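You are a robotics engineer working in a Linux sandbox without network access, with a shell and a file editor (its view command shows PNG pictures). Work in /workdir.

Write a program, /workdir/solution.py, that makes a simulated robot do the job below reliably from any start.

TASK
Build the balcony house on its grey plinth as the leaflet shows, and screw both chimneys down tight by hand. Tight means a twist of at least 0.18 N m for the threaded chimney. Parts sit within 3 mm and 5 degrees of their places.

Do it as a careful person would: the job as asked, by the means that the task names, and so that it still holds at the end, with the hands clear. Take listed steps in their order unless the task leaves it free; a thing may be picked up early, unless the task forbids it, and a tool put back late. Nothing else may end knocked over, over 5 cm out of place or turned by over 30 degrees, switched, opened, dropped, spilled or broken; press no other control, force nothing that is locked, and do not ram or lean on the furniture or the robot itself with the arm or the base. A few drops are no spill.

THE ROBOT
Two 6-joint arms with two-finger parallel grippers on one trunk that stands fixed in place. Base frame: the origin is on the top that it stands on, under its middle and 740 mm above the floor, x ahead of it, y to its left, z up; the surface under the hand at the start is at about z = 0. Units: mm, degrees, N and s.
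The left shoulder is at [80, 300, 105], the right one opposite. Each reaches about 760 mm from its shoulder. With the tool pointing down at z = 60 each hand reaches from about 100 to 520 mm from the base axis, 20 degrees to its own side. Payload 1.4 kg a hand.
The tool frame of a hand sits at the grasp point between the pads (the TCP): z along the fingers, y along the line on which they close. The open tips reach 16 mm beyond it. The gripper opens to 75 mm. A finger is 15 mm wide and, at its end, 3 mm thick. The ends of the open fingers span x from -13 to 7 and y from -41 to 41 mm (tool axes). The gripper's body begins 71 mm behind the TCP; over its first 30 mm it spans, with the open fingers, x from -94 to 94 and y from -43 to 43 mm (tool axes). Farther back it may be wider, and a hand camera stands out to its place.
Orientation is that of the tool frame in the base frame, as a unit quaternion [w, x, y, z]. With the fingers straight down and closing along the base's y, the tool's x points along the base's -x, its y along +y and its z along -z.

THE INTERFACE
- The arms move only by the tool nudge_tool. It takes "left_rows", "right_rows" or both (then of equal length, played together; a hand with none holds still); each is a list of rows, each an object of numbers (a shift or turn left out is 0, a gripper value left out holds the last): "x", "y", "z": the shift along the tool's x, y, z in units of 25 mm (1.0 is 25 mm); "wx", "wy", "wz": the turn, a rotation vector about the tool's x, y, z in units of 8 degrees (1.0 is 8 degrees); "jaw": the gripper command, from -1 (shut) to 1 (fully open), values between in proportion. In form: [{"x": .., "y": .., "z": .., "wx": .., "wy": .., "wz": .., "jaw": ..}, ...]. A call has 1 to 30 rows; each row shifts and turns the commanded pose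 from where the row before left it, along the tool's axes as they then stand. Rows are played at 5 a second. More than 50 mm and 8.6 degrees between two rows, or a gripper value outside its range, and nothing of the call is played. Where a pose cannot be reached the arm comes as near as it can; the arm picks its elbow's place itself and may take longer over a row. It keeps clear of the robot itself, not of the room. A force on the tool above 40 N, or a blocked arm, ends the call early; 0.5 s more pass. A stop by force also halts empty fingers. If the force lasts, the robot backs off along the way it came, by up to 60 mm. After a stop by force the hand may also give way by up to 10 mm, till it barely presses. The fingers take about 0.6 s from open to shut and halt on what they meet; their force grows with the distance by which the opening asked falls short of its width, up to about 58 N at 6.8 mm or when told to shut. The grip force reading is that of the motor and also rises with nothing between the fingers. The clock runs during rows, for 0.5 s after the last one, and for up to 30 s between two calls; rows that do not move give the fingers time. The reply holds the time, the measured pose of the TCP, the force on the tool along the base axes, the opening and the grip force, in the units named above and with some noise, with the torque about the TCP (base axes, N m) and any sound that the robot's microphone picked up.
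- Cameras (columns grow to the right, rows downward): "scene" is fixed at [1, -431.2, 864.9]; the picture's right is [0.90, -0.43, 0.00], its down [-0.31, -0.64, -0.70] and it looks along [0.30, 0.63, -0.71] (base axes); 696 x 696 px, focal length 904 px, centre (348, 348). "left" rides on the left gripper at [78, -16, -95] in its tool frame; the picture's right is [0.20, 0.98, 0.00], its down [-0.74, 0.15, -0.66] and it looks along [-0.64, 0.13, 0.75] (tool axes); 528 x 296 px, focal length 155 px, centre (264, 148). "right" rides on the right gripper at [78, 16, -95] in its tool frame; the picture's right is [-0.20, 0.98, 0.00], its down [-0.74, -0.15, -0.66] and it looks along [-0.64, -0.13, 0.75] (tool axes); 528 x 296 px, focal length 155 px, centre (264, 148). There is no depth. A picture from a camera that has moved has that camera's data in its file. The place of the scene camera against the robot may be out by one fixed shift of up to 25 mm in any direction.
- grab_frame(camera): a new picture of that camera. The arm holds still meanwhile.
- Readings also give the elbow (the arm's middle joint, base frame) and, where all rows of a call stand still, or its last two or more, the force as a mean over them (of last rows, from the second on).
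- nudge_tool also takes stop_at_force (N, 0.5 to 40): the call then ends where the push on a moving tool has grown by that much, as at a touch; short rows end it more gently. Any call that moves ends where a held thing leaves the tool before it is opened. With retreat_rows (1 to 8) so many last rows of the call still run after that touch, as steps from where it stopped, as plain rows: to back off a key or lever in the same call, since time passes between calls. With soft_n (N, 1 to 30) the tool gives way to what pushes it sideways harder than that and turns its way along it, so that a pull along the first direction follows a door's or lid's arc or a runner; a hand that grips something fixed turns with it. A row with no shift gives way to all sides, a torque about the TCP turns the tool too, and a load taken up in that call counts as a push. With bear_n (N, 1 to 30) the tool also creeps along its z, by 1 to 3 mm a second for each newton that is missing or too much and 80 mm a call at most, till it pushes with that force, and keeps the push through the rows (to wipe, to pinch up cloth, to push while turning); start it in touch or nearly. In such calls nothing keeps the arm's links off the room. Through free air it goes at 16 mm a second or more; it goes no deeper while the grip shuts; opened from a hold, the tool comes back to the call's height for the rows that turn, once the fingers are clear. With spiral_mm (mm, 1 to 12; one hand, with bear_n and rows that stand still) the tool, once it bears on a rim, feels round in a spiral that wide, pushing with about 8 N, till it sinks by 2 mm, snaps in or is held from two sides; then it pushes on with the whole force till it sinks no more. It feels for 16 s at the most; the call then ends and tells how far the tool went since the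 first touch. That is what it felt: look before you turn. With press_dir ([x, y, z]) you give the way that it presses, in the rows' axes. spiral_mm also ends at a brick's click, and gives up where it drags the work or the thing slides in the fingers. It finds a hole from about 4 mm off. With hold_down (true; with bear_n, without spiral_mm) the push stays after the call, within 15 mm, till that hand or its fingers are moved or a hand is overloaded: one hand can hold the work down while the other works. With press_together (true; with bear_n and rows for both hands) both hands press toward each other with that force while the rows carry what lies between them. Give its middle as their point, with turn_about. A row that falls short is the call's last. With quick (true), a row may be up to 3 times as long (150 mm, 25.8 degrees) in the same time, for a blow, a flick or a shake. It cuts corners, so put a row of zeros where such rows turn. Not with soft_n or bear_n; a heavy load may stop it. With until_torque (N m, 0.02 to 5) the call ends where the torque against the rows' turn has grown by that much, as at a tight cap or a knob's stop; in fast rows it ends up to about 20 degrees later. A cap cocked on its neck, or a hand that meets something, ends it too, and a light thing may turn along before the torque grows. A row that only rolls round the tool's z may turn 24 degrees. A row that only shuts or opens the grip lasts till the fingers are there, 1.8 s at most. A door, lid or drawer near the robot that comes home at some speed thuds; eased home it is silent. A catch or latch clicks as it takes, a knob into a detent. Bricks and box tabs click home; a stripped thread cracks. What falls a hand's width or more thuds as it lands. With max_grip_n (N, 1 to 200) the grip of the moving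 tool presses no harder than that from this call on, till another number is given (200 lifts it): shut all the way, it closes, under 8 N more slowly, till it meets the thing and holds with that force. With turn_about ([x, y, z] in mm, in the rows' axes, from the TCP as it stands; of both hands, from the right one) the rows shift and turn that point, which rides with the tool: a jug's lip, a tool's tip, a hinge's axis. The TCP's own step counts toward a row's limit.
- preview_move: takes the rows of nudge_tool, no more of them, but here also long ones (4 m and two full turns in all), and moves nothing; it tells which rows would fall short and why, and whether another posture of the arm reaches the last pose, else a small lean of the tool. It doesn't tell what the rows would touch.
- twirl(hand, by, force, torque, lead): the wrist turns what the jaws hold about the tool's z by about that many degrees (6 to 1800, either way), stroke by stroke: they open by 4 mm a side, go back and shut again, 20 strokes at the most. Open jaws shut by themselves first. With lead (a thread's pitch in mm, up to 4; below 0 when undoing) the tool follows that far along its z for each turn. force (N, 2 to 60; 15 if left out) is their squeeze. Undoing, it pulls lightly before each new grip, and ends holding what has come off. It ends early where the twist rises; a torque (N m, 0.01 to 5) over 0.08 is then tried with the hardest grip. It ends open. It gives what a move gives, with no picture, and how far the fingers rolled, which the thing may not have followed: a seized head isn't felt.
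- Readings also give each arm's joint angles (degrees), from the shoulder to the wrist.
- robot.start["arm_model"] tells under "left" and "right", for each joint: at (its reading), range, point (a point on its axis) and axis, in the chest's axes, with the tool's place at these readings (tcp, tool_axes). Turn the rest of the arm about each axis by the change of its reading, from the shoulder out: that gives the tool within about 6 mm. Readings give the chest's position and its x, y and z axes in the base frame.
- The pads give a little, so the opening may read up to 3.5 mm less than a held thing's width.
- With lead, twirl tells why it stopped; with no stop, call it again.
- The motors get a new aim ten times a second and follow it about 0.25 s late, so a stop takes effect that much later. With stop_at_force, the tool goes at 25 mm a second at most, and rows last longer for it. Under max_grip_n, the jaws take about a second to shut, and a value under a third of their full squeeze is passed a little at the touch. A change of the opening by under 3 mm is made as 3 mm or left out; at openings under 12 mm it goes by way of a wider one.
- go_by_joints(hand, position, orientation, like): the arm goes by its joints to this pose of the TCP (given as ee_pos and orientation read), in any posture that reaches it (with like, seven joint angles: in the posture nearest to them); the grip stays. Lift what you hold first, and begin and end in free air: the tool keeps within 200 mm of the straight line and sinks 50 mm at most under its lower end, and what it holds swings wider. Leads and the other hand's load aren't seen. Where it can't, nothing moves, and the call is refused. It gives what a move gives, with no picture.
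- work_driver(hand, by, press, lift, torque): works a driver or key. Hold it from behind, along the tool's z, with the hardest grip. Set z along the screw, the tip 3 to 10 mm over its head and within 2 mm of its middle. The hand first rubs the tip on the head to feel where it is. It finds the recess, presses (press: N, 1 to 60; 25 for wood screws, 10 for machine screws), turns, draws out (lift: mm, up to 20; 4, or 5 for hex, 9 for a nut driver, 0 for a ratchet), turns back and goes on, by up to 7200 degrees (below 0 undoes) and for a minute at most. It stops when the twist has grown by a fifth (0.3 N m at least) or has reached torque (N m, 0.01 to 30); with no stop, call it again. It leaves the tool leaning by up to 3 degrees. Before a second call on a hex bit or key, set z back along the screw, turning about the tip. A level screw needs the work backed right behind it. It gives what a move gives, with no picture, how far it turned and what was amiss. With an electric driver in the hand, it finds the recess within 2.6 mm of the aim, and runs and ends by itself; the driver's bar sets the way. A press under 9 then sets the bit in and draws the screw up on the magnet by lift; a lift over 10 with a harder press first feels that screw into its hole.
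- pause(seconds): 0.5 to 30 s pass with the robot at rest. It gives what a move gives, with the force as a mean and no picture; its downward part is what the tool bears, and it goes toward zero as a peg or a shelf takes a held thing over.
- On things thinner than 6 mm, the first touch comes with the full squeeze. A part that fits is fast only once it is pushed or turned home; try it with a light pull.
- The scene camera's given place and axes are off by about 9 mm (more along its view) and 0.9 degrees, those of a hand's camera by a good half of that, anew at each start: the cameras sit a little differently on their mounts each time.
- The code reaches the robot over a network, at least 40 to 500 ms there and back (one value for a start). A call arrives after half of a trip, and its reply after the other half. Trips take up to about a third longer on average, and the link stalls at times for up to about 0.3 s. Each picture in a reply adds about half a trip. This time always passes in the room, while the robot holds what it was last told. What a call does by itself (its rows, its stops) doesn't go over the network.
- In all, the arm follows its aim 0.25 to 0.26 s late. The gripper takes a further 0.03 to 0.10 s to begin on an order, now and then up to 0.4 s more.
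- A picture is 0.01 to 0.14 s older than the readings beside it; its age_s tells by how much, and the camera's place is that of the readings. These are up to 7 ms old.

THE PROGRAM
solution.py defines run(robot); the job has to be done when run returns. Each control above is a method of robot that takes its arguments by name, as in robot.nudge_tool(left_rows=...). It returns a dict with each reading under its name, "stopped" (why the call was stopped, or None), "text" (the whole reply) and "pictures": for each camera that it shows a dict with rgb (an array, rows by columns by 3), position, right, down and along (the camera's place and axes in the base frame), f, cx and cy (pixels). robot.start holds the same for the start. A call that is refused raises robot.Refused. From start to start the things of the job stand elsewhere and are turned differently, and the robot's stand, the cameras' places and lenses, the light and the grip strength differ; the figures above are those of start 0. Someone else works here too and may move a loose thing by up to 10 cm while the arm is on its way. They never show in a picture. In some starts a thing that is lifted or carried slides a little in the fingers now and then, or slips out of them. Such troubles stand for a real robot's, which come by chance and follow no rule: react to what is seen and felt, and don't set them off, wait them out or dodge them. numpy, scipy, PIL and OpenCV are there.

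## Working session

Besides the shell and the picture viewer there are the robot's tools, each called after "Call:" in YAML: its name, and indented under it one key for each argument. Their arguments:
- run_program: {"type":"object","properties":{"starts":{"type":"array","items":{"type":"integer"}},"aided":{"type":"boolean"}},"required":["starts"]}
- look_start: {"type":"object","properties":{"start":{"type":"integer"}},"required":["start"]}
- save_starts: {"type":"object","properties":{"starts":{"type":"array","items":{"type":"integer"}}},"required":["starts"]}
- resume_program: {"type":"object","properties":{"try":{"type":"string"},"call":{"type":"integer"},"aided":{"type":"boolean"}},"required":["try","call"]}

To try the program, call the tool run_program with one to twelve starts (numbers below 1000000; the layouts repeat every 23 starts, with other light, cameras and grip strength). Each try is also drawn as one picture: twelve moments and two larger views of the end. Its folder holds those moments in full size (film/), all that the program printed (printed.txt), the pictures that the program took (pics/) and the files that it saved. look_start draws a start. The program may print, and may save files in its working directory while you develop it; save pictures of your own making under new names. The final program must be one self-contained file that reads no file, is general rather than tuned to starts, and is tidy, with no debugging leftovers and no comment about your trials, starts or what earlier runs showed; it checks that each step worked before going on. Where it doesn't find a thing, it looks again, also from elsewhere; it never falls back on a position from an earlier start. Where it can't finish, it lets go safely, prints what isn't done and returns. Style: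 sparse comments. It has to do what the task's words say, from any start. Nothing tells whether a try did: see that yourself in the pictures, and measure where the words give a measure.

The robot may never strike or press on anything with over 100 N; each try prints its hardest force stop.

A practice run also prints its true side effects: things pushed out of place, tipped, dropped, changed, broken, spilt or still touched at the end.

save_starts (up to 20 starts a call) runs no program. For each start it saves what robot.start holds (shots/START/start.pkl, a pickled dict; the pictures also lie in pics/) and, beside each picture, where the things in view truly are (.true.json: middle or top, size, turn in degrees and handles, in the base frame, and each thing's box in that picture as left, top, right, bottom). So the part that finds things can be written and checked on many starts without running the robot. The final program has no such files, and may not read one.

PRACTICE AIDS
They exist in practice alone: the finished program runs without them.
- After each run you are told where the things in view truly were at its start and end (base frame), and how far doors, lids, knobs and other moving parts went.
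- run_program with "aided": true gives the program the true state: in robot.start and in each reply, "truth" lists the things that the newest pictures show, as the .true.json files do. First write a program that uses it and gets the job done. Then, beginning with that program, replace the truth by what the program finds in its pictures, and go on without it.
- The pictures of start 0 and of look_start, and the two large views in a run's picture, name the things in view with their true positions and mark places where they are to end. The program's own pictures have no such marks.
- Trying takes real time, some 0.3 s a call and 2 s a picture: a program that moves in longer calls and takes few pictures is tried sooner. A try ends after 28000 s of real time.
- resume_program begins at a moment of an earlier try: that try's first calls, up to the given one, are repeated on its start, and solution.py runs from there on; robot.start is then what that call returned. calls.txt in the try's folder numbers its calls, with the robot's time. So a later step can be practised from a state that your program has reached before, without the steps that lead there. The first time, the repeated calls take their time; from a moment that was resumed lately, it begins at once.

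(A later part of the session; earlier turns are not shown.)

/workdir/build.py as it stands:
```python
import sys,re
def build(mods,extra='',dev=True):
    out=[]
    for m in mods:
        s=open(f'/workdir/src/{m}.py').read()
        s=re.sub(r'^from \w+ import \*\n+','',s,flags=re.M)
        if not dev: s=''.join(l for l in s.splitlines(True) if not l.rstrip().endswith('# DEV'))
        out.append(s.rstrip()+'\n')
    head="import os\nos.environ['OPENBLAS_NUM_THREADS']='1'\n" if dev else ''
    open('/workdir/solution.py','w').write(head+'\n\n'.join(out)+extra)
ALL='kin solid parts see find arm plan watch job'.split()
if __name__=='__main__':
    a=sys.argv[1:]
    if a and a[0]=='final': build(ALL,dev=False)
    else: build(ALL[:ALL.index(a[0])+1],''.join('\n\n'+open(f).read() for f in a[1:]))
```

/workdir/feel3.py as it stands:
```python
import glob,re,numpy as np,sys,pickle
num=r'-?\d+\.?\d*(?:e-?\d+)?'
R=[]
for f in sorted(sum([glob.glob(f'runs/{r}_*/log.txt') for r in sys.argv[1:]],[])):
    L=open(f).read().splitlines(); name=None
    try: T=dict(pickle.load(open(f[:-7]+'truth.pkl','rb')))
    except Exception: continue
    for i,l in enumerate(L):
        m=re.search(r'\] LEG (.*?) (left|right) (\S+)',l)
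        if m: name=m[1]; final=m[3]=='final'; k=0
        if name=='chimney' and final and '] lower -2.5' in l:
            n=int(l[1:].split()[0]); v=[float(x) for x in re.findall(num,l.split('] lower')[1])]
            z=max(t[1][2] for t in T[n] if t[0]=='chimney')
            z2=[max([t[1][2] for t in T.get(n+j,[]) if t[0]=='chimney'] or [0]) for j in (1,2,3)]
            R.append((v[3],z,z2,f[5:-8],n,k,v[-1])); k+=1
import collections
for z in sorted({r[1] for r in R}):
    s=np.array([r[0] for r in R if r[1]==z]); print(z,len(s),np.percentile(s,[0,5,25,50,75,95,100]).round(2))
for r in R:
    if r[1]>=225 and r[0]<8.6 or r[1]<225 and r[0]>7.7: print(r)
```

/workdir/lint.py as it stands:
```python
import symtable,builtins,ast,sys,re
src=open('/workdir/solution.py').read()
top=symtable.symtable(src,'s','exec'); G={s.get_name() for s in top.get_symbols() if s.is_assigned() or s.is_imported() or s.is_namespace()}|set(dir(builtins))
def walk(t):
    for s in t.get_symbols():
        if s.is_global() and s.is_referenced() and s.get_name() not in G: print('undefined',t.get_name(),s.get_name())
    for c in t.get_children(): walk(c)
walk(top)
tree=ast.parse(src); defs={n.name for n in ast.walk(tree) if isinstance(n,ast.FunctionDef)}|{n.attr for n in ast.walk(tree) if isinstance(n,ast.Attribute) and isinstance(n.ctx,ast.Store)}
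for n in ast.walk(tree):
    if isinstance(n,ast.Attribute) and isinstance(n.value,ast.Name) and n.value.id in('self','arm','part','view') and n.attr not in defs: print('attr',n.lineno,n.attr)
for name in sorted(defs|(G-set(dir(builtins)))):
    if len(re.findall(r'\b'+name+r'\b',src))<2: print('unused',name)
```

```bash
cd /workdir; for s in 225 226; do echo == $s; awk '/INJECT/{f=1} f' runs/047_start$s/log.txt | grep -E "INJECT|SETBACK|searched|sighted|located|LEG|gauge|TRUE" | cut -c1-150 | head -46; done; python feel3.py 047
```

```text
== 225
[578 727s cpu54] INJECT beside [13, 20, 0, 0]
[590 740s cpu55]    TRUE rel [-0.53 -0.49 11.5 ] -113.0 tilt 0 est [-0.19 -1.08 11.11]  plinth [353.0, 82.0, 106.0] -71.0
[592 742s cpu55]    TRUE rel [-0.53 -0.49  0.5 ] -113.0 tilt 0 est [-0.62 -0.85  0.37]  plinth [353.0, 82.0, 106.0] -71.0
[596 744s cpu56] gauge chimney [ 0.12 -0.27  4.01 -0.03 -0.17  3.01] 0.21 [(0.16, -1.0), (0.21, 4.0), (0.18, 6.4)] [  0.25   0.57 145.72]
[596 744s cpu56]    TRUE rel [19.47 -0.49  0.5 ] -113.0 tilt 0 est [ 0.24 -0.13  4.01]  plinth [353.0, 82.0, 106.0] -71.0
[601 751s cpu58] gauge chimney [ 0.55  0.53  3.68 -0.33  0.09  2.58] 0.23 [(0.2, -0.8), (0.23, 3.7), (0.17, 6.3)] [  0.24   0.56 147.81]
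[601 751s cpu58]    TRUE rel [19.47 -0.49  0.5 ] -113.0 tilt 0 est [-0.03  0.84  3.68]  plinth [353.0, 82.0, 106.0] -71.0
[606 762s cpu60] gauge chimney [-0.13  0.34  4.13  0.1   0.12 -0.18] 0.34 [(0.26, -0.6), (0.34, 4.1), (0.31, 7.2)] [ 0.34  0.75 71.27]
[606 762s cpu60]    TRUE rel [19.47 -0.49  0.5 ] -113.0 tilt 0 est [-0.29  0.15  4.13]  plinth [353.0, 82.0, 106.0] -71.0
[606 762s cpu60] SETBACK the chimney is not in its place
[622 798s cpu74] sighted chimney 0.15 [366.25  69.24 212.82] [0.31 0.95 0.02]
[622 798s cpu74] searched [395.09  49.73  25.  ] ['chimney']
[636 844s cpu84] sighted chimney 0.21 [405.91  29.2  219.64] [ 0.38 -0.06 -0.92]
[636 844s cpu84] searched [395.09  49.73 238.13] ['chimney']
[650 888s cpu95] sighted chimney 0.12 [668.31 326.21 246.64] [-0.02  0.99  0.11]
[650 888s cpu95] searched [395.09  49.73  25.  ] ['chimney']
[663 932s cpu98] sighted chimney 0.08 [339.69 145.41 218.42] [-0.57 -0.82 -0.02]
[663 932s cpu98] searched [430.   0.  25.] ['chimney']
[676 964s cpu100] sighted chimney 0.0 [284.45 138.15   9.38] [-0.32  0.94 -0.06]
[676 964s cpu100] searched [170.   0.  25.] ['chimney']
[689 995s cpu102] sighted chimney 0.1 [666.33 385.41   8.89] [-0.08  0.94  0.34]
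[689 995s cpu102] searched [430. 300.  25.] ['chimney']
[701 1021s cpu104] sighted chimney 0.23 [-64.51 533.74  23.29] [-0.22 -0.26 -0.94]
[709 1037s cpu106] located chimney 0.15 [-65.44 531.32  13.15] [ 0.28 -0.87  0.4 ] None [  0.34   0.29 129.22]
[709 1037s cpu108] sighted chimney 0.08 [428.59 137.97  14.39] [-0.01  0.78  0.62]
[709 1037s cpu108] searched [170. 300.  25.] ['chimney']
[722 1071s cpu111] sighted chimney 0.1 [ 409.57 -382.06    9.1 ] [0.55 0.78 0.3 ]
[722 1071s cpu111] searched [ 430. -300.   25.] ['chimney']
[734 1097s cpu113] sighted chimney 0.2 [ 416.93 -385.53    9.92] [-0.28  0.95  0.11]
[734 1097s cpu113] searched [ 170. -300.   25.] ['chimney']
[747 1124s cpu115] sighted chimney 0.27 [478.41 630.74  13.46] [-0.26 -0.94 -0.22]
[756 1143s cpu117] located chimney 0.19 [481.62 634.07  14.99] [-0.02  0.34 -0.94] None [  0.21   0.78 226.29]
[756 1143s cpu120] sighted chimney 0.22 [487.43 631.83  15.32] [-0.11 -0.97  0.2 ]
[756 1143s cpu120] searched [430. 600.  25.] ['chimney']
[770 1176s cpu122] sighted chimney 0.17 [-33.81 570.33  19.32] [-0.21 -0.9   0.38]
[770 1176s cpu122] searched [170. 600.  25.] ['chimney']
[783 1200s cpu124] sighted chimney 0.38 [ 408.04 -808.66   21.25] [ 0.27 -0.02  0.96]
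[792 1220s cpu126] located chimney 0.26 [ 407.29 -807.68   22.34] [-0.01  0.28  0.96] None [  0.38   0.52 242.05]
[792 1220s cpu129] sighted chimney 0.26 [ 408.5  -809.34   19.4 ] [ 0.01 -0.18 -0.98]
[802 1246s cpu131] located chimney 0.26 [ 407.79 -807.     21.46] [-0.07  0.04 -1.  ] None [  0.36   0.56 218.11]
[802 1246s cpu131] searched [ 430. -600.   25.] ['chimney']
[815 1273s cpu133] sighted chimney 0.19 [ 412.79 -389.3    18.99] [-0.82 -0.53 -0.22]
[815 1273s cpu133] searched [ 170. -600.   25.] ['chimney']
[817 1273s cpu133] gauge handrail [ 0.19  0.11 -0.42  0.21  0.07 -0.09] 0.82 [(0.7, -3.1), (0.78, 2.8), (0.82, -0.4), (0.81, -0.3)] [  0.34   0.7  150
[817 1273s cpu133]    TRUE rel [-0.89  0.52  0.11] 0.0 tilt 0 est [ 0.13  0.23 -0.42]  plinth [353.0, 82.0, 106.0] -71.0
[817 1273s cpu134] SETBACK the chimney is not to be found
== 226
[607 986s cpu80] INJECT beside [12, 22, 0, 0]
[618 1001s cpu82]    TRUE rel [ 0.96  1.74 12.5 ] -113.0 tilt 0 est [ 0.9  -0.3  12.07]  plinth [410.0, -201.0, 106.0] -125.0
[620 1003s cpu82]    TRUE rel [0.96 1.74 0.5 ] -113.0 tilt 1 est [0.7  0.61 0.4 ]  plinth [410.0, -201.0, 106.0] -125.0
[625 1006s cpu83] gauge chimney [-0.17 -0.17  3.1  -0.08 -0.07  1.2 ] 0.17 [(0.13, 0.6), (0.17, 3.1), (0.16, 8.6)] [  0.18   0.72 106.99]
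[625 1006s cpu83]    TRUE rel [22.38  2.55  0.5 ] -113.0 tilt 0 est [ 0.24 -0.03  3.1 ]  plinth [410.0, -201.0, 106.0] -125.0
[631 1019s cpu85] gauge chimney [-0.3  -0.29  6.    0.1  -0.11 -0.13] 0.13 [(0.08, 0.4), (0.1, 4.1), (0.13, 6.0)] [  0.18   0.57 140.54]
[631 1019s cpu85]    TRUE rel [22.38  2.55  0.5 ] -113.0 tilt 0 est [ 0.45 -0.01  6.  ]  plinth [410.0, -201.0, 106.0] -125.0
[637 1035s cpu88] gauge chimney [-0.32 -0.25  7.34  0.18 -0.18 -4.22] 0.05 [(0.05, -1.3), (0.04, 5.0), (0.05, 7.3)] [  0.1    0.36 185.98]
[637 1035s cpu88]    TRUE rel [22.38  2.55  0.5 ] -113.0 tilt 0 est [ 0.47 -0.05  7.34]  plinth [410.0, -201.0, 106.0] -125.0
[637 1035s cpu88] SETBACK the chimney is not in its place
[653 1088s cpu107] sighted chimney 0.12 [651.79  40.12  17.37] [0.41 0.07 0.91]
[653 1088s cpu107] searched [ 461.27 -181.04   25.  ] ['chimney']
[666 1136s cpu115] sighted chimney 0.53 [ 449.88 -199.78  220.71] [ 0.   -0.01  1.  ]
[676 1166s cpu118] located chimney 0.49 [ 449.61 -199.51  220.63] [-0.01 -0.01  1.  ] None [  0.61   0.66 434.4 ]
[676 1166s cpu121] sighted chimney 0.49 [ 449.57 -199.47  220.62] [-0.    0.01  1.  ]
[684 1192s cpu123] located chimney 0.47 [ 449.48 -199.45  220.59] [-0.    0.02  1.  ] None [  0.61   0.62 505.48]
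[684 1192s cpu123] searched [ 461.27 -181.04  237.6 ] ['chimney']
[698 1236s cpu141] sighted chimney 0.24 [ 504.93 -182.48  204.94] [-0.    0.33  0.94]
[708 1272s cpu144] located chimney 0.18 [664.17  11.4  260.61] [-0.07 -0.5   0.86] None [ 0.21  0.72 87.38]
[708 1272s cpu147] sighted chimney 0.0 [ 331.45 -235.53    8.31] [ 0.34  0.94 -0.05]
[708 1272s cpu147] searched [ 461.27 -181.04   25.  ] ['chimney']
[710 1272s cpu149] gauge handrail [ 0.8   0.39 -0.58 -0.43  0.07 -0.33] 0.79 [(0.41, -3.8), (0.57, 1.6), (0.79, -0.6), (0.79, -0.6)] [  0.29   0.85 22
[710 1272s cpu149]    TRUE rel [-1.56 -0.42  0.75] -1.0 tilt 0 est [-0.74 -0.75 -0.57]  plinth [410.0, -201.0, 106.0] -125.0
[710 1272s cpu149] LEG chimney right final pinch [ 0.  0. 20.] lean 42.0 [ 0.   13.99  0.    0.  ]
[734 1317s cpu152]    TRUE rel [ 0.76  2.06 10.5 ] 68.0 tilt 0 est [ 0.83 -0.13 10.75]  plinth [410.0, -201.0, 106.0] -125.0
[744 1329s cpu154]    TRUE rel [ 0.76  2.06 11.5 ] 68.0 tilt 0 est [ 1.17  0.3  12.11]  plinth [410.0, -201.0, 106.0] -125.0
[753 1339s cpu155]    TRUE rel [-0.06  1.49  9.5 ] 68.0 tilt 0 est [-0.01 -0.24 10.11]  plinth [410.0, -201.0, 106.0] -125.0
[764 1352s cpu157]    TRUE rel [ 0.51  0.67 11.5 ] 68.0 tilt 0 est [ 0.97 -1.35 12.41]  plinth [410.0, -201.0, 106.0] -125.0
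[766 1355s cpu157]    TRUE rel [0.51 0.67 4.5 ] 68.0 tilt 0 est [ 0.26 -1.11  4.66]  plinth [410.0, -201.0, 106.0] -125.0
[770 1358s cpu158] gauge chimney [-0.95  0.21  4.51  0.05 -0.13  0.7 ] 0.51 [(0.23, 0.8), (0.51, 4.5), (0.49, 4.7)] [  0.55   0.75 114.88]
[770 1358s cpu158]    TRUE rel [0.51 0.67 4.5 ] 68.0 tilt 0 est [ 0.57 -0.83  4.51]  plinth [410.0, -201.0, 106.0] -125.0
[800 1427s cpu158] gauge chimney [ 0.01 -0.58  3.13 -0.19  0.02 -3.06] 0.63 [(0.33, 0.5), (0.63, 3.1), (0.63, 3.1)] [  0.75   0.69 115.81]
[800 1427s cpu158]    TRUE rel [0.51 0.67 2.5 ] -105.0 tilt 0 est [ 0.28 -1.28  3.13]  plinth [410.0, -201.0, 106.0] -125.0
[833 1495s cpu159] gauge chimney [-0.15  0.15  1.77  0.16  0.08 -5.12] 0.63 [(0.61, 1.8), (0.63, 1.8), (0.61, 1.8)] [  0.73   0.69 115.76]
[833 1495s cpu159]    TRUE rel [-0.31  0.09  1.5 ] 75.0 tilt 0 est [ 0.34 -1.44  1.77]  plinth [410.0, -202.0, 106.0] -125.0
[871 1561s cpu160] gauge chimney [ 0.54 -0.9   0.72 -0.09  0.06 -1.83] 0.63 [(0.63, 0.7), (0.62, 0.7), (0.33, 2.8)] [  0.37   0.75 120.45]
[871 1561s cpu160]    TRUE rel [0.51 0.67 0.5 ] 46.0 tilt 0 est [ 0.91 -0.57  0.72]  plinth [410.0, -201.0, 106.0] -125.0
[871 1561s cpu160] SETBACK the chimney is not to be found
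[894 1634s cpu165] sighted chimney 0.48 [218.43  45.68  11.75] [-0.31 -0.94 -0.11]
[902 1659s cpu167] located chimney 0.56 [217.83  42.79  11.32] [0.   1.   0.08] 0.0 0
[902 1659s cpu167] searched [ 461.27 -181.04   25.  ] []
[902 1659s cpu167] LEG chimney right final pinch [ 0.  0. 20.] lean 60.0 [ 0.   16.22  0.    1.  ]
[935 1717s cpu171]    TRUE rel [ 0.14 -0.06 11.5 ] -67.0 tilt 0 est [ 0.02 -0.51 11.73]  plinth [410.0, -201.0, 106.0] -125.0
[937 1720s cpu171]    TRUE rel [-0.68 -0.63  4.5 ] -67.0 tilt 0 est [ 0.38 -0.21  4.38]  plinth [410.0, -202.0, 106.0] -125.0
[941 1723s cpu172] gauge chimney [-0.97  0.14  4.57  0.09 -0.28 -0.04] 0.65 [(0.42, 1.3), (0.65, 4.6), (0.4, 7.7)] [  0.4    0.9  102.86]
[941 1723s cpu172]    TRUE rel [-0.68 -0.63  4.5 ] -67.0 tilt 0 est [ 0.66 -0.82  4.57]  plinth [410.0, -202.0, 106.0] -125.0
15.0 1 [3.67 3.67 3.67 3.67 3.67 3.67 3.67]
220.0 4 [2.85 2.85 2.86 2.9  2.99 3.07 3.09]
224.0 12 [6.26 6.42 6.64 6.86 7.17 7.27 7.28]
226.0 3 [8.64 8.69 8.88 9.11 9.24 9.34 9.37]
227.0 19 [ 9.3   9.35  9.67  9.9  10.19 10.62 10.71]
228.0 61 [ 9.96 10.11 10.28 10.4  10.59 10.89 11.24]
```

```bash
cd /workdir; echo '{"clock":4000}' > cfg.json; python build.py final; python lint.py; python -c "import ast;ast.parse(open('solution.py').read())"; diff old/solution_045.py solution.py; cp solution.py old/solution_048.py; rm -rf old/src_048; cp -r src old/src_048; grep -n "#" solution.py | grep -v -- "-----" | cut -c1-170
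```

```text
1999c1999,2001
<         """Looks for missing parts where they were last, then all over the table for needed or bulky ones."""
---
>         """Looks low and high for missing parts where they were last, then all over the table for needed or bulky ones."""
>         tops = [hint + max(0, 500 - cast(hint + 475 * UP, -UP[None], self.parts)[0][0]) * UP for hint in self.hints]
>         likely = self.hints + [top for top in tops if top[2] > 100] + self.hints
2002,2003c2004,2005
<         duds, keen = collections.defaultdict(list), 2 * len(self.hints) * self.just_lost
<         for k, point in enumerate(self.hints * 2 + grid):
---
>         duds, keen = collections.defaultdict(list), len(likely) * self.just_lost
>         for k, point in enumerate(likely + grid):
2260a2263,2264
> # On its thread a chimney stops less than this short of the aim; on the rod's tip it stops higher.
> CHIMNEY_SHORT = 7.6
2290a2295
>         leeway = CHIMNEY_SHORT + 0.2 * min(self.setbacks, 4) if step.name == "chimney" else 5
2297c2302
<             if self.lower(arm, tool, inside, 4) < (8.3 if step.name == "chimney" else 5):
---
>             if self.lower(arm, tool, inside, 4) < leeway:
337:# Sections of a finger from its tip back: z, least x, inner and outer y.
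341:# Capsules round the arm: frame, two ends, radius.
371:# Log colours against the table's: lightness and its spread, hue, saturation, its change with
372:# lightness, its spread, and the spread across the hue.
849:    if part.name == "handrail":  # alike on both sides, and nearly so one hole along
1018:# True less read: joint zeros, sag per N m, the camera's mount, the foot's place, joint 1's play.
1187:# Ways to take a grasp: its tilt out of true, and the play of the open fingers.
1190:# So far from an arm's foot and so skew to it, the house can be reached from its end and its front.
1208:# Where the pads may meet on a part: point, closing axis, width, cost. Between two frames a finger would wedge.
1221:# More of them, for a part that has fallen over or is hard to get at.
1237:# Let go in the first attitude, a part drops into the second.
1240:# The leaflet's order. A part has its seat on a host, meets its guide at entry above the seat,
1241:# and is let go at release above it.
2261:# A held chimney looks so much nearer to the hand's camera than it is.
2263:# On its thread a chimney stops less than this short of the aim; on the rod's tip it stops higher.
2266:# The balusters can lean so far in their holes, and take the handrail along.
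```

Call:
run_program:
  starts: [229,230,231,232,233,234,235,236,237,238,239,240]

```text
start 229: the program ran to its end; ended at 1287 s after 865 calls; force stops 0; side effects: none; picture: runs/048_start229/film.png
truly, at the start (base frame, mm): house plinth middle [425.0, 123.0, 106.0], turned 16.0 degrees; ground storey middle [89.0, 445.0, 35.0], turned 130.0 degrees; balcony floor middle [314.0, 325.0, 9.0], turned -86.0 degrees; upper storey middle [426.0, 319.0, 36.0], turned -107.0 degrees; tiled roof middle [368.0, 531.0, 18.0], turned -90.0 degrees; house door middle [430.0, -105.0, 38.0], turned -90.0 degrees; balcony shutter middle [430.0, -47.0, 38.0], turned -90.0 degrees; balcony shutter middle [430.0, -163.0, 38.0], turned -90.0 degrees; baluster middle [309.0, -164.0, 20.0], turned 96.0 degrees; baluster middle [275.0, 69.0, 20.0], turned -6.0 degrees; baluster middle [492.0, -78.0, 20.0], turned -165.0 degrees; baluster middle [513.0, -145.0, 20.0], turned -69.0 degrees; handrail middle [453.0, -2.0, 6.0], turned -7.0 degrees; threaded chimney middle [216.0, 144.0, 15.0], turned 125.0 degrees; threaded chimney middle [285.0, 206.0, 15.0], turned 13.0 degrees; bus roof middle [380.0, -305.0, 13.0], turned 0.0 degrees
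truly, at the end (base frame, mm): house plinth middle [424.0, 139.0, 106.0], turned -60.0 degrees; ground storey middle [448.0, 152.0, 55.0], turned -61.0 degrees; balcony floor middle [428.0, 142.0, 99.0], turned -61.0 degrees; upper storey middle [449.0, 152.0, 133.0], turned -61.0 degrees; tiled roof middle [449.0, 152.0, 187.0], turned 119.0 degrees; house door middle [435.0, 144.0, 57.0], turned -61.0 degrees; balcony shutter middle [421.0, 170.0, 133.0], turned -61.0 degrees; balcony shutter middle [449.0, 119.0, 133.0], turned -61.0 degrees; baluster middle [422.0, 77.0, 118.0], turned 119.0 degrees; baluster middle [369.0, 171.0, 118.0], turned 9.0 degrees; baluster middle [386.0, 139.0, 118.0], turned -166.0 degrees; baluster middle [404.0, 108.0, 118.0], turned -74.0 degrees; handrail middle [395.0, 123.0, 135.0], turned -61.0 degrees; threaded chimney middle [470.0, 113.0, 220.0], turned 67.0 degrees; threaded chimney middle [426.0, 192.0, 220.0], turned -63.0 degrees; bus chassis middle [215.0, -580.0, 19.0], turned -90.0 degrees
The house is built and both chimneys are tight.

start 230: the program ran to its end; ended at 1001 s after 815 calls; force stops 0; side effects: none; picture: runs/048_start230/film.png
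truly, at the start (base frame, mm): house plinth middle [428.0, 203.0, 106.0], turned 176.0 degrees; ground storey middle [123.0, 483.0, 35.0], turned 105.0 degrees; balcony floor middle [238.0, 409.0, 9.0], turned -92.0 degrees; upper storey middle [452.0, 362.0, 36.0], turned -54.0 degrees; tiled roof middle [484.0, 558.0, 18.0], turned -113.0 degrees; house door middle [430.0, -5.0, 38.0], turned -90.0 degrees; balcony shutter middle [430.0, 53.0, 38.0], turned -90.0 degrees; balcony shutter middle [430.0, -63.0, 38.0], turned -90.0 degrees; baluster middle [303.0, 235.0, 20.0], turned -113.0 degrees; baluster middle [239.0, 127.0, 20.0], turned -104.0 degrees; baluster middle [501.0, 4.0, 20.0], turned 94.0 degrees; baluster middle [465.0, 81.0, 20.0], turned -96.0 degrees; handrail middle [160.0, 680.0, 6.0], turned -125.0 degrees; threaded chimney middle [216.0, 249.0, 15.0], turned 14.0 degrees; threaded chimney middle [298.0, 35.0, 15.0], turned -2.0 degrees; bus bumper middle [407.0, -286.0, 7.0], turned -90.0 degrees
truly, at the end (base frame, mm): house plinth middle [423.0, 187.0, 106.0], turned -168.0 degrees; ground storey middle [429.0, 160.0, 55.0], turned -167.0 degrees; balcony floor middle [424.0, 181.0, 99.0], turned -168.0 degrees; upper storey middle [429.0, 160.0, 133.0], turned -168.0 degrees; tiled roof middle [429.0, 161.0, 187.0], turned -168.0 degrees; house door middle [426.0, 175.0, 57.0], turned -167.0 degrees; balcony shutter middle [455.0, 182.0, 133.0], turned -168.0 degrees; balcony shutter middle [397.0, 169.0, 133.0], turned -168.0 degrees; baluster middle [433.0, 221.0, 118.0], turned -92.0 degrees; baluster middle [398.0, 213.0, 118.0], turned 75.0 degrees; baluster middle [363.0, 206.0, 118.0], turned 118.0 degrees; baluster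 middle [468.0, 228.0, 118.0], turned -121.0 degrees; handrail middle [416.0, 218.0, 135.0], turned -168.0 degrees; threaded chimney middle [385.0, 150.0, 220.0], turned -86.0 degrees; threaded chimney middle [473.0, 169.0, 220.0], turned -35.0 degrees; bus chassis middle [215.0, -480.0, 19.0], turned -90.0 degrees
The house is built and both chimneys are tight.

start 231: the program ran to its end; ended at 1130 s after 793 calls; force stops 0; side effects: none; picture: runs/048_start231/film.png
truly, at the start (base frame, mm): house plinth middle [384.0, -216.0, 106.0], turned -91.0 degrees; ground storey middle [114.0, -7.0, 35.0], turned 96.0 degrees; balcony floor middle [348.0, 7.0, 9.0], turned -92.0 degrees; upper storey middle [498.0, -169.0, 36.0], turned -94.0 degrees; tiled roof middle [513.0, 127.0, 18.0], turned 30.0 degrees; house door middle [430.0, -405.0, 38.0], turned -90.0 degrees; balcony shutter middle [430.0, -347.0, 38.0], turned -90.0 degrees; balcony shutter middle [430.0, -463.0, 38.0], turned -90.0 degrees; baluster middle [557.0, -494.0, 20.0], turned 163.0 degrees; baluster middle [497.0, -320.0, 20.0], turned -62.0 degrees; baluster middle [271.0, -176.0, 20.0], turned -49.0 degrees; baluster middle [605.0, -444.0, 20.0], turned 168.0 degrees; handrail middle [338.0, 185.0, 6.0], turned 119.0 degrees; threaded chimney middle [244.0, -223.0, 15.0], turned 150.0 degrees; threaded chimney middle [285.0, -363.0, 15.0], turned 92.0 degrees; lacquer tin middle [490.0, 345.0, 31.0], turned -90.0 degrees
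truly, at the end (base frame, mm): house plinth middle [394.0, -195.0, 106.0], turned -128.0 degrees; ground storey middle [415.0, -212.0, 55.0], turned -129.0 degrees; balcony floor middle [397.0, -198.0, 99.0], turned -128.0 degrees; upper storey middle [415.0, -212.0, 133.0], turned -128.0 degrees; tiled roof middle [415.0, -211.0, 187.0], turned 52.0 degrees; house door middle [404.0, -203.0, 57.0], turned -129.0 degrees; balcony shutter middle [421.0, -179.0, 133.0], turned -128.0 degrees; balcony shutter middle [384.0, -226.0, 133.0], turned -128.0 degrees; baluster middle [335.0, -218.0, 118.0], turned -118.0 degrees; baluster middle [378.0, -162.0, 118.0], turned -45.0 degrees; baluster middle [400.0, -133.0, 118.0], turned -9.0 degrees; baluster middle [357.0, -190.0, 118.0], turned 170.0 degrees; handrail middle [368.0, -176.0, 135.0], turned 52.0 degrees; threaded chimney middle [444.0, -177.0, 220.0], turned 60.0 degrees; threaded chimney middle [388.0, -247.0, 220.0], turned 43.0 degrees; bus bonnet middle [222.0, -605.0, 14.0], turned -90.0 degrees
The house is built and both chimneys are tight.

start 232: the program ran to its end; ended at 1126 s after 814 calls; force stops 0; side effects: none; picture: runs/048_start232/film.png
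truly, at the start (base frame, mm): house plinth middle [363.0, 122.0, 106.0], turned -91.0 degrees; ground storey middle [254.0, 496.0, 35.0], turned -111.0 degrees; balcony floor middle [210.0, 302.0, 9.0], turned 161.0 degrees; upper storey middle [617.0, 406.0, 36.0], turned -43.0 degrees; tiled roof middle [409.0, 497.0, 18.0], turned -71.0 degrees; house door middle [430.0, -105.0, 38.0], turned -90.0 degrees; balcony shutter middle [430.0, -47.0, 38.0], turned -90.0 degrees; balcony shutter middle [430.0, -163.0, 38.0], turned -90.0 degrees; baluster middle [510.0, 141.0, 20.0], turned 120.0 degrees; baluster middle [378.0, 294.0, 20.0], turned 1.0 degrees; baluster middle [379.0, 11.0, 20.0], turned 159.0 degrees; baluster middle [318.0, 11.0, 20.0], turned -10.0 degrees; handrail middle [467.0, 245.0, 6.0], turned -98.0 degrees; threaded chimney middle [225.0, 13.0, 15.0], turned 13.0 degrees; threaded chimney middle [216.0, 85.0, 15.0], turned -97.0 degrees; bus roof middle [380.0, -305.0, 13.0], turned 0.0 degrees
truly, at the end (base frame, mm): house plinth middle [365.0, 130.0, 106.0], turned -67.0 degrees; ground storey middle [392.0, 140.0, 55.0], turned -68.0 degrees; balcony floor middle [370.0, 133.0, 99.0], turned -68.0 degrees; upper storey middle [391.0, 141.0, 133.0], turned -68.0 degrees; tiled roof middle [390.0, 141.0, 187.0], turned 112.0 degrees; house door middle [378.0, 134.0, 57.0], turned -68.0 degrees; balcony shutter middle [365.0, 164.0, 133.0], turned -68.0 degrees; balcony shutter middle [388.0, 109.0, 133.0], turned -68.0 degrees; baluster middle [356.0, 69.0, 118.0], turned 129.0 degrees; baluster middle [315.0, 169.0, 118.0], turned -87.0 degrees; baluster middle [342.0, 103.0, 118.0], turned 152.0 degrees; baluster middle [328.0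, 136.0, 118.0], turned -4.0 degrees; handrail middle [334.0, 120.0, 135.0], turned 112.0 degrees; threaded chimney middle [409.0, 99.0, 220.0], turned 49.0 degrees; threaded chimney middle [374.0, 182.0, 220.0], turned -107.0 degrees; bus chassis middle [215.0, -580.0, 19.0], turned -90.0 degrees
The house is built and both chimneys are tight.

start 233: the program ran to its end; ended at 1303 s after 956 calls; force stops 0; side effects: none; picture: runs/048_start233/film.png
truly, at the start (base frame, mm): house plinth middle [365.0, -190.0, 106.0], turned 2.0 degrees; ground storey middle [171.0, 199.0, 35.0], turned 72.0 degrees; balcony floor middle [268.0, 33.0, 9.0], turned 18.0 degrees; upper storey middle [479.0, 11.0, 36.0], turned -97.0 degrees; tiled roof middle [373.0, 252.0, 18.0], turned -73.0 degrees; house door middle [430.0, -405.0, 38.0], turned -90.0 degrees; balcony shutter middle [430.0, -347.0, 38.0], turned -90.0 degrees; balcony shutter middle [430.0, -463.0, 38.0], turned -90.0 degrees; baluster middle [299.0, -288.0, 20.0], turned -50.0 degrees; baluster middle [314.0, -343.0, 20.0], turned 97.0 degrees; baluster middle [509.0, -256.0, 20.0], turned 107.0 degrees; baluster middle [534.0, -494.0, 20.0], turned 97.0 degrees; handrail middle [418.0, -13.0, 6.0], turned -90.0 degrees; threaded chimney middle [170.0, -194.0, 15.0], turned -61.0 degrees; threaded chimney middle [221.0, -168.0, 15.0], turned -138.0 degrees; lacquer tin middle [490.0, 345.0, 31.0], turned -90.0 degrees
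truly, at the end (base frame, mm): house plinth middle [386.0, -172.0, 106.0], turned -11.0 degrees; ground storey middle [392.0, -146.0, 55.0], turned -11.0 degrees; balcony floor middle [388.0, -168.0, 99.0], turned -11.0 degrees; upper storey middle [392.0, -146.0, 133.0], turned -11.0 degrees; tiled roof middle [392.0, -145.0, 187.0], turned 169.0 degrees; baluster middle [328.0, -195.0, 118.0], turned -117.0 degrees; handrail middle [381.0, -206.0, 135.0], turned 168.0 degrees; threaded chimney middle [436.0, -154.0, 220.0], turned -14.0 degrees; threaded chimney middle [347.0, -136.0, 220.0], turned -98.0 degrees; bus bonnet middle [222.0, -605.0, 14.0], turned -90.0 degrees; wheel set middle [225.0, -688.0, 20.0], turned -90.0 degrees; wheel set middle [317.0, -688.0, 20.0], turned -90.0 degrees; bus roof middle [380.0, -605.0, 13.0], turned 0.0 degrees; bus bumper middle [407.0, -686.0, 7.0], turned -90.0 degrees; bus chassis middle [215.0, -880.0, 19.0], turned -90.0 degrees
Setback: a part has been moved
Setback: a part has been moved
Setback: a part has been moved
Setback: a part has been moved
Setback: a part has been moved
The house is built and both chimneys are tight.

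start 234: the program ran to its end; ended at 1267 s after 924 calls; force stops 0; side effects: none; picture: runs/048_start234/film.png
truly, at the start (base frame, mm): house plinth middle [412.0, -196.0, 106.0], turned -105.0 degrees; ground storey middle [182.0, 181.0, 35.0], turned 90.0 degrees; balcony floor middle [296.0, 1.0, 9.0], turned -93.0 degrees; upper storey middle [470.0, 23.0, 36.0], turned -88.0 degrees; tiled roof middle [364.0, 216.0, 18.0], turned -112.0 degrees; house door middle [430.0, -405.0, 38.0], turned -90.0 degrees; balcony shutter middle [430.0, -347.0, 38.0], turned -90.0 degrees; balcony shutter middle [430.0, -463.0, 38.0], turned -90.0 degrees; baluster middle [277.0, -355.0, 20.0], turned 152.0 degrees; baluster middle [258.0, -182.0, 20.0], turned 43.0 degrees; baluster middle [319.0, -390.0, 6.0], turned -90.0 degrees; baluster middle [228.0, -251.0, 20.0], turned 45.0 degrees; handrail middle [416.0, 24.0, 6.0], turned 88.0 degrees; threaded chimney middle [161.0, -108.0, 15.0], turned 101.0 degrees; threaded chimney middle [218.0, -349.0, 15.0], turned -124.0 degrees; lacquer tin middle [490.0, 345.0, 31.0], turned -90.0 degrees
truly, at the end (base frame, mm): house plinth middle [386.0, -181.0, 106.0], turned -121.0 degrees; ground storey middle [410.0, -194.0, 55.0], turned -121.0 degrees; balcony floor middle [390.0, -184.0, 99.0], turned -121.0 degrees; upper storey middle [409.0, -194.0, 133.0], turned -121.0 degrees; tiled roof middle [409.0, -195.0, 187.0], turned -121.0 degrees; baluster middle [330.0, -210.0, 118.0], turned 14.0 degrees; handrail middle [358.0, -164.0, 135.0], turned -121.0 degrees; threaded chimney middle [386.0, -234.0, 220.0], turned -80.0 degrees; bus bonnet middle [222.0, -605.0, 14.0],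 turned -90.0 degrees; wheel set middle [225.0, -688.0, 20.0], turned -90.0 degrees; wheel set middle [317.0, -688.0, 20.0], turned -90.0 degrees; bus roof middle [380.0, -605.0, 13.0], turned 0.0 degrees; bus bumper middle [407.0, -686.0, 7.0], turned -90.0 degrees; bus chassis middle [215.0, -880.0, 19.0], turned -90.0 degrees
The house is built and both chimneys are tight.

start 235: the program ran to its end; ended at 1169 s after 805 calls; force stops 0; side effects: none; picture: runs/048_start235/film.png
truly, at the start (base frame, mm): house plinth middle [399.0, 206.0, 106.0], turned -90.0 degrees; ground storey middle [177.0, 405.0, 35.0], turned 67.0 degrees; balcony floor middle [348.0, 408.0, 9.0], turned 168.0 degrees; upper storey middle [291.0, 575.0, 36.0], turned 108.0 degrees; tiled roof middle [400.0, 605.0, 18.0], turned -90.0 degrees; house door middle [430.0, -5.0, 38.0], turned -90.0 degrees; balcony shutter middle [430.0, 53.0, 38.0], turned -90.0 degrees; balcony shutter middle [430.0, -63.0, 38.0], turned -90.0 degrees; baluster middle [478.0, 345.0, 20.0], turned -97.0 degrees; baluster middle [485.0, 85.0, 20.0], turned 100.0 degrees; baluster middle [251.0, 52.0, 20.0], turned 115.0 degrees; baluster middle [268.0, 171.0, 20.0], turned 40.0 degrees; handrail middle [504.0, 606.0, 6.0], turned -92.0 degrees; threaded chimney middle [181.0, 117.0, 15.0], turned 76.0 degrees; threaded chimney middle [292.0, 95.0, 15.0], turned 17.0 degrees; bus bumper middle [407.0, -286.0, 7.0], turned -90.0 degrees
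truly, at the end (base frame, mm): house plinth middle [404.0, 227.0, 106.0], turned -67.0 degrees; ground storey middle [429.0, 237.0, 55.0], turned -67.0 degrees; balcony floor middle [409.0, 228.0, 99.0], turned -67.0 degrees; upper storey middle [429.0, 237.0, 133.0], turned -67.0 degrees; tiled roof middle [430.0, 238.0, 187.0], turned 113.0 degrees; house door middle [415.0, 231.0, 57.0], turned -66.0 degrees; balcony shutter middle [404.0, 258.0, 133.0], turned -67.0 degrees; balcony shutter middle [427.0, 203.0, 133.0], turned -67.0 degrees; baluster middle [395.0, 164.0, 118.0], turned -143.0 degrees; baluster middle [367.0, 230.0, 118.0], turned 52.0 degrees; baluster middle [381.0, 197.0, 118.0], turned 112.0 degrees; baluster middle [353.0, 263.0, 118.0], turned 29.0 degrees; handrail middle [375.0, 214.0, 135.0], turned 113.0 degrees; threaded chimney middle [448.0, 197.0, 220.0], turned 146.0 degrees; threaded chimney middle [412.0, 279.0, 220.0], turned 26.0 degrees; bus chassis middle [215.0, -480.0, 19.0], turned -90.0 degrees
The house is built and both chimneys are tight.

start 236: the program ran to its end; ended at 1118 s after 762 calls; force stops 0; side effects: none; picture: runs/048_start236/film.png
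truly, at the start (base frame, mm): house plinth middle [408.0, 184.0, 106.0], turned -88.0 degrees; ground storey middle [156.0, 621.0, 35.0], turned -44.0 degrees; balcony floor middle [297.0, 469.0, 9.0], turned -96.0 degrees; upper storey middle [487.0, 542.0, 36.0], turned -100.0 degrees; tiled roof middle [343.0, 670.0, 18.0], turned 114.0 degrees; house door middle [430.0, -5.0, 38.0], turned -90.0 degrees; balcony shutter middle [430.0, 53.0, 38.0], turned -90.0 degrees; balcony shutter middle [430.0, -63.0, 38.0], turned -90.0 degrees; baluster middle [172.0, 196.0, 20.0], turned -152.0 degrees; baluster middle [204.0, 169.0, 20.0], turned -171.0 degrees; baluster middle [508.0, 54.0, 20.0], turned -107.0 degrees; baluster middle [502.0, 111.0, 20.0], turned -91.0 degrees; handrail middle [473.0, 361.0, 6.0], turned -69.0 degrees; threaded chimney middle [257.0, 317.0, 15.0], turned -136.0 degrees; threaded chimney middle [313.0, 99.0, 15.0], turned -3.0 degrees; bus bumper middle [407.0, -286.0, 7.0], turned -90.0 degrees
truly, at the end (base frame, mm): house plinth middle [403.0, 230.0, 106.0], turned -51.0 degrees; ground storey middle [424.0, 247.0, 55.0], turned -51.0 degrees; balcony floor middle [407.0, 232.0, 99.0], turned -51.0 degrees; upper storey middle [424.0, 247.0, 133.0], turned -51.0 degrees; tiled roof middle [426.0, 247.0, 187.0], turned -51.0 degrees; house door middle [412.0, 237.0, 57.0], turned -51.0 degrees; balcony shutter middle [394.0, 261.0, 133.0], turned -51.0 degrees; balcony shutter middle [432.0, 215.0, 133.0], turned -51.0 degrees; baluster middle [412.0, 167.0, 118.0], turned 170.0 degrees; baluster middle [344.0, 251.0, 118.0], turned 105.0 degrees; baluster middle [389.0, 194.0, 118.0], turned -120.0 degrees; baluster middle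 [366.0, 223.0, 118.0], turned -119.0 degrees; handrail middle [378.0, 209.0, 135.0], turned -51.0 degrees; threaded chimney middle [396.0, 282.0, 220.0], turned 135.0 degrees; threaded chimney middle [453.0, 213.0, 220.0], turned -57.0 degrees
The house is built and both chimneys are tight.

start 237: the program ran to its end; ended at 1288 s after 948 calls; force stops 0; side effects: none; picture: runs/048_start237/film.png
truly, at the start (base frame, mm): house plinth middle [378.0, -181.0, 106.0], turned 27.0 degrees; ground storey middle [237.0, 196.0, 35.0], turned 60.0 degrees; balcony floor middle [318.0, 7.0, 9.0], turned -90.0 degrees; upper storey middle [497.0, 75.0, 36.0], turned -177.0 degrees; tiled roof middle [379.0, 269.0, 18.0], turned 86.0 degrees; house door middle [430.0, -405.0, 38.0], turned -90.0 degrees; balcony shutter middle [430.0, -347.0, 38.0], turned -90.0 degrees; balcony shutter middle [430.0, -463.0, 38.0], turned -90.0 degrees; baluster middle [481.0, -514.0, 20.0], turned -62.0 degrees; baluster middle [225.0, -283.0, 20.0], turned -136.0 degrees; baluster middle [473.0, -359.0, 20.0], turned -126.0 degrees; handrail middle [162.0, -131.0, 6.0], turned -78.0 degrees; threaded chimney middle [239.0, -149.0, 15.0], turned -106.0 degrees; threaded chimney middle [284.0, -338.0, 15.0], turned -21.0 degrees; lacquer tin middle [490.0, 345.0, 31.0], turned -90.0 degrees; leaflet middle [611.0, -237.0, 133.0], turned -94.0 degrees
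truly, at the end (base frame, mm): house plinth middle [379.0, -173.0, 106.0], turned -14.0 degrees; ground storey middle [385.0, -146.0, 55.0], turned -14.0 degrees; balcony floor middle [380.0, -168.0, 99.0], turned -14.0 degrees; upper storey middle [384.0, -146.0, 133.0], turned -14.0 degrees; tiled roof middle [384.0, -146.0, 187.0], turned -14.0 degrees; baluster middle [318.0, -192.0, 118.0], turned -114.0 degrees; handrail middle [371.0, -206.0, 135.0], turned 167.0 degrees; threaded chimney middle [342.0, -135.0, 220.0], turned -100.0 degrees; threaded chimney middle [429.0, -156.0, 220.0], turned 69.0 degrees; bus bonnet middle [222.0, -605.0, 14.0], turned -90.0 degrees; wheel set middle [225.0, -688.0, 20.0], turned -90.0 degrees; wheel set middle [317.0, -688.0, 20.0], turned -90.0 degrees; bus roof middle [380.0, -605.0, 13.0], turned 0.0 degrees; bus bumper middle [407.0, -686.0, 7.0], turned -90.0 degrees; bus chassis middle [215.0, -880.0, 19.0], turned -90.0 degrees
Setback: the chimney is not where it was
Setback: the chimney could not be reached
Setback: the chimney could not be reached
The house is built and both chimneys are tight.

start 238: the program ran to its end; ended at 1063 s after 846 calls; force stops 0; side effects: none; picture: runs/048_start238/film.png
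truly, at the start (base frame, mm): house plinth middle [412.0, 193.0, 106.0], turned -103.0 degrees; ground storey middle [275.0, 684.0, 35.0], turned 70.0 degrees; balcony floor middle [193.0, 438.0, 9.0], turned 67.0 degrees; upper storey middle [433.0, 419.0, 36.0], turned -94.0 degrees; tiled roof middle [546.0, 519.0, 18.0], turned -101.0 degrees; house door middle [430.0, -5.0, 38.0], turned -90.0 degrees; balcony shutter middle [430.0, 53.0, 38.0], turned -90.0 degrees; balcony shutter middle [430.0, -63.0, 38.0], turned -90.0 degrees; baluster middle [306.0, -124.0, 20.0], turned -75.0 degrees; baluster middle [292.0, 190.0, 20.0], turned 43.0 degrees; baluster middle [294.0, 90.0, 20.0], turned -150.0 degrees; baluster middle [241.0, 30.0, 20.0], turned -111.0 degrees; handrail middle [211.0, 207.0, 6.0], turned 77.0 degrees; threaded chimney middle [137.0, 309.0, 15.0], turned 75.0 degrees; threaded chimney middle [282.0, 145.0, 15.0], turned 173.0 degrees; bus bumper middle [407.0, -286.0, 7.0], turned -90.0 degrees
truly, at the end (base frame, mm): house plinth middle [399.0, 220.0, 106.0], turned -56.0 degrees; ground storey middle [422.0, 236.0, 55.0], turned -57.0 degrees; balcony floor middle [404.0, 223.0, 99.0], turned -57.0 degrees; upper storey middle [423.0, 236.0, 133.0], turned -56.0 degrees; tiled roof middle [423.0, 236.0, 187.0], turned 123.0 degrees; house door middle [410.0, 228.0, 57.0], turned -57.0 degrees; balcony shutter middle [394.0, 252.0, 133.0], turned -56.0 degrees; balcony shutter middle [426.0, 202.0, 133.0], turned -56.0 degrees; baluster middle [402.0, 158.0, 118.0], turned -56.0 degrees; baluster middle [344.0, 248.0, 118.0], turned 2.0 degrees; baluster middle [363.0, 218.0, 118.0], turned -125.0 degrees; baluster middle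 [383.0, 188.0, 118.0], turned 62.0 degrees; handrail middle [374.0, 203.0, 135.0], turned 123.0 degrees; threaded chimney middle [448.0, 198.0, 220.0], turned 121.0 degrees; threaded chimney middle [398.0, 273.0, 220.0], turned 121.0 degrees; bus chassis middle [215.0, -480.0, 19.0], turned -90.0 degrees
The house is built and both chimneys are tight.

start 239: the program ran to its end; ended at 1588 s after 919 calls; force stops 0; side effects: none; picture: runs/048_start239/film.png
truly, at the start (base frame, mm): house plinth middle [432.0, 205.0, 106.0], turned 175.0 degrees; ground storey middle [178.0, 442.0, 35.0], turned 101.0 degrees; balcony floor middle [300.0, 446.0, 9.0], turned -93.0 degrees; upper storey middle [463.0, 364.0, 36.0], turned -99.0 degrees; tiled roof middle [479.0, 576.0, 18.0], turned -89.0 degrees; house door middle [430.0, -5.0, 38.0], turned -90.0 degrees; balcony shutter middle [430.0, 53.0, 38.0], turned -90.0 degrees; balcony shutter middle [430.0, -63.0, 38.0], turned -90.0 degrees; baluster middle [411.0, -122.0, 20.0], turned -103.0 degrees; baluster middle [307.0, 32.0, 20.0], turned -19.0 degrees; baluster middle [233.0, 18.0, 20.0], turned 158.0 degrees; baluster middle [173.0, 172.0, 20.0], turned -125.0 degrees; handrail middle [385.0, 389.0, 6.0], turned -90.0 degrees; threaded chimney middle [146.0, 224.0, 15.0], turned 81.0 degrees; threaded chimney middle [222.0, 132.0, 15.0], turned -35.0 degrees; bus bumper middle [407.0, -286.0, 7.0], turned -90.0 degrees
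truly, at the end (base frame, mm): house plinth middle [391.0, 192.0, 106.0], turned -167.0 degrees; ground storey middle [397.0, 165.0, 55.0], turned -167.0 degrees; balcony floor middle [391.0, 186.0, 99.0], turned -166.0 degrees; upper storey middle [397.0, 166.0, 133.0], turned -167.0 degrees; tiled roof middle [398.0, 166.0, 187.0], turned -167.0 degrees; house door middle [394.0, 179.0, 57.0], turned -167.0 degrees; balcony shutter middle [422.0, 188.0, 133.0], turned -167.0 degrees; balcony shutter middle [365.0, 173.0, 133.0], turned -167.0 degrees; baluster middle [329.0, 210.0, 118.0], turned -38.0 degrees; baluster middle [435.0, 236.0, 118.0], turned 28.0 degrees; baluster middle [365.0, 218.0, 118.0], turned -154.0 degrees; baluster middle [399.0, 227.0, 118.0], turned 130.0 degrees; handrail middle [382.0, 223.0, 135.0], turned -166.0 degrees; threaded chimney middle [353.0, 155.0, 220.0], turned 6.0 degrees; threaded chimney middle [441.0, 175.0, 220.0], turned -77.0 degrees; wheel set middle [225.0, -288.0, 20.0], turned -90.0 degrees
The house is built and both chimneys are tight.

start 240: the program ran to its end; ended at 1181 s after 928 calls; force stops 0; side effects: none; picture: runs/048_start240/film.png
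truly, at the start (base frame, mm): house plinth middle [433.0, 87.0, 106.0], turned -79.0 degrees; ground storey middle [215.0, 427.0, 35.0], turned 139.0 degrees; balcony floor middle [244.0, 265.0, 9.0], turned 29.0 degrees; upper storey middle [456.0, 315.0, 36.0], turned -31.0 degrees; tiled roof middle [397.0, 534.0, 18.0], turned -3.0 degrees; house door middle [430.0, -105.0, 38.0], turned -90.0 degrees; balcony shutter middle [430.0, -47.0, 38.0], turned -90.0 degrees; balcony shutter middle [430.0, -163.0, 38.0], turned -90.0 degrees; baluster middle [509.0, -34.0, 20.0], turned 157.0 degrees; baluster middle [209.0, 56.0, 20.0], turned 54.0 degrees; baluster middle [174.0, 61.0, 20.0], turned 11.0 degrees; baluster middle [504.0, -79.0, 20.0], turned 1.0 degrees; handrail middle [492.0, 428.0, 6.0], turned 155.0 degrees; threaded chimney middle [243.0, 124.0, 15.0], turned 44.0 degrees; threaded chimney middle [289.0, 71.0, 15.0], turned 106.0 degrees; bus roof middle [380.0, -305.0, 13.0], turned 0.0 degrees
truly, at the end (base frame, mm): house plinth middle [386.0, 134.0, 106.0], turned -65.0 degrees; ground storey middle [411.0, 146.0, 55.0], turned -65.0 degrees; balcony floor middle [391.0, 137.0, 99.0], turned -65.0 degrees; upper storey middle [412.0, 145.0, 133.0], turned -66.0 degrees; tiled roof middle [412.0, 146.0, 187.0], turned -65.0 degrees; house door middle [397.0, 139.0, 57.0], turned -65.0 degrees; balcony shutter middle [386.0, 166.0, 133.0], turned -66.0 degrees; balcony shutter middle [411.0, 112.0, 133.0], turned -66.0 degrees; baluster middle [365.0, 105.0, 118.0], turned 117.0 degrees; baluster middle [334.0, 171.0, 118.0], turned -135.0 degrees; baluster middle [350.0, 138.0, 118.0], turned -172.0 degrees; baluster middle [380.0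, 73.0, 118.0], turned -15.0 degrees; handrail middle [358.0, 123.0, 135.0], turned 115.0 degrees; threaded chimney middle [430.0, 105.0, 220.0], turned -25.0 degrees; threaded chimney middle [392.0, 187.0, 220.0], turned 73.0 degrees; bus chassis middle [215.0, -580.0, 19.0], turned -90.0 degrees
Setback: a part has been moved
The house is built and both chimneys are tight.
```

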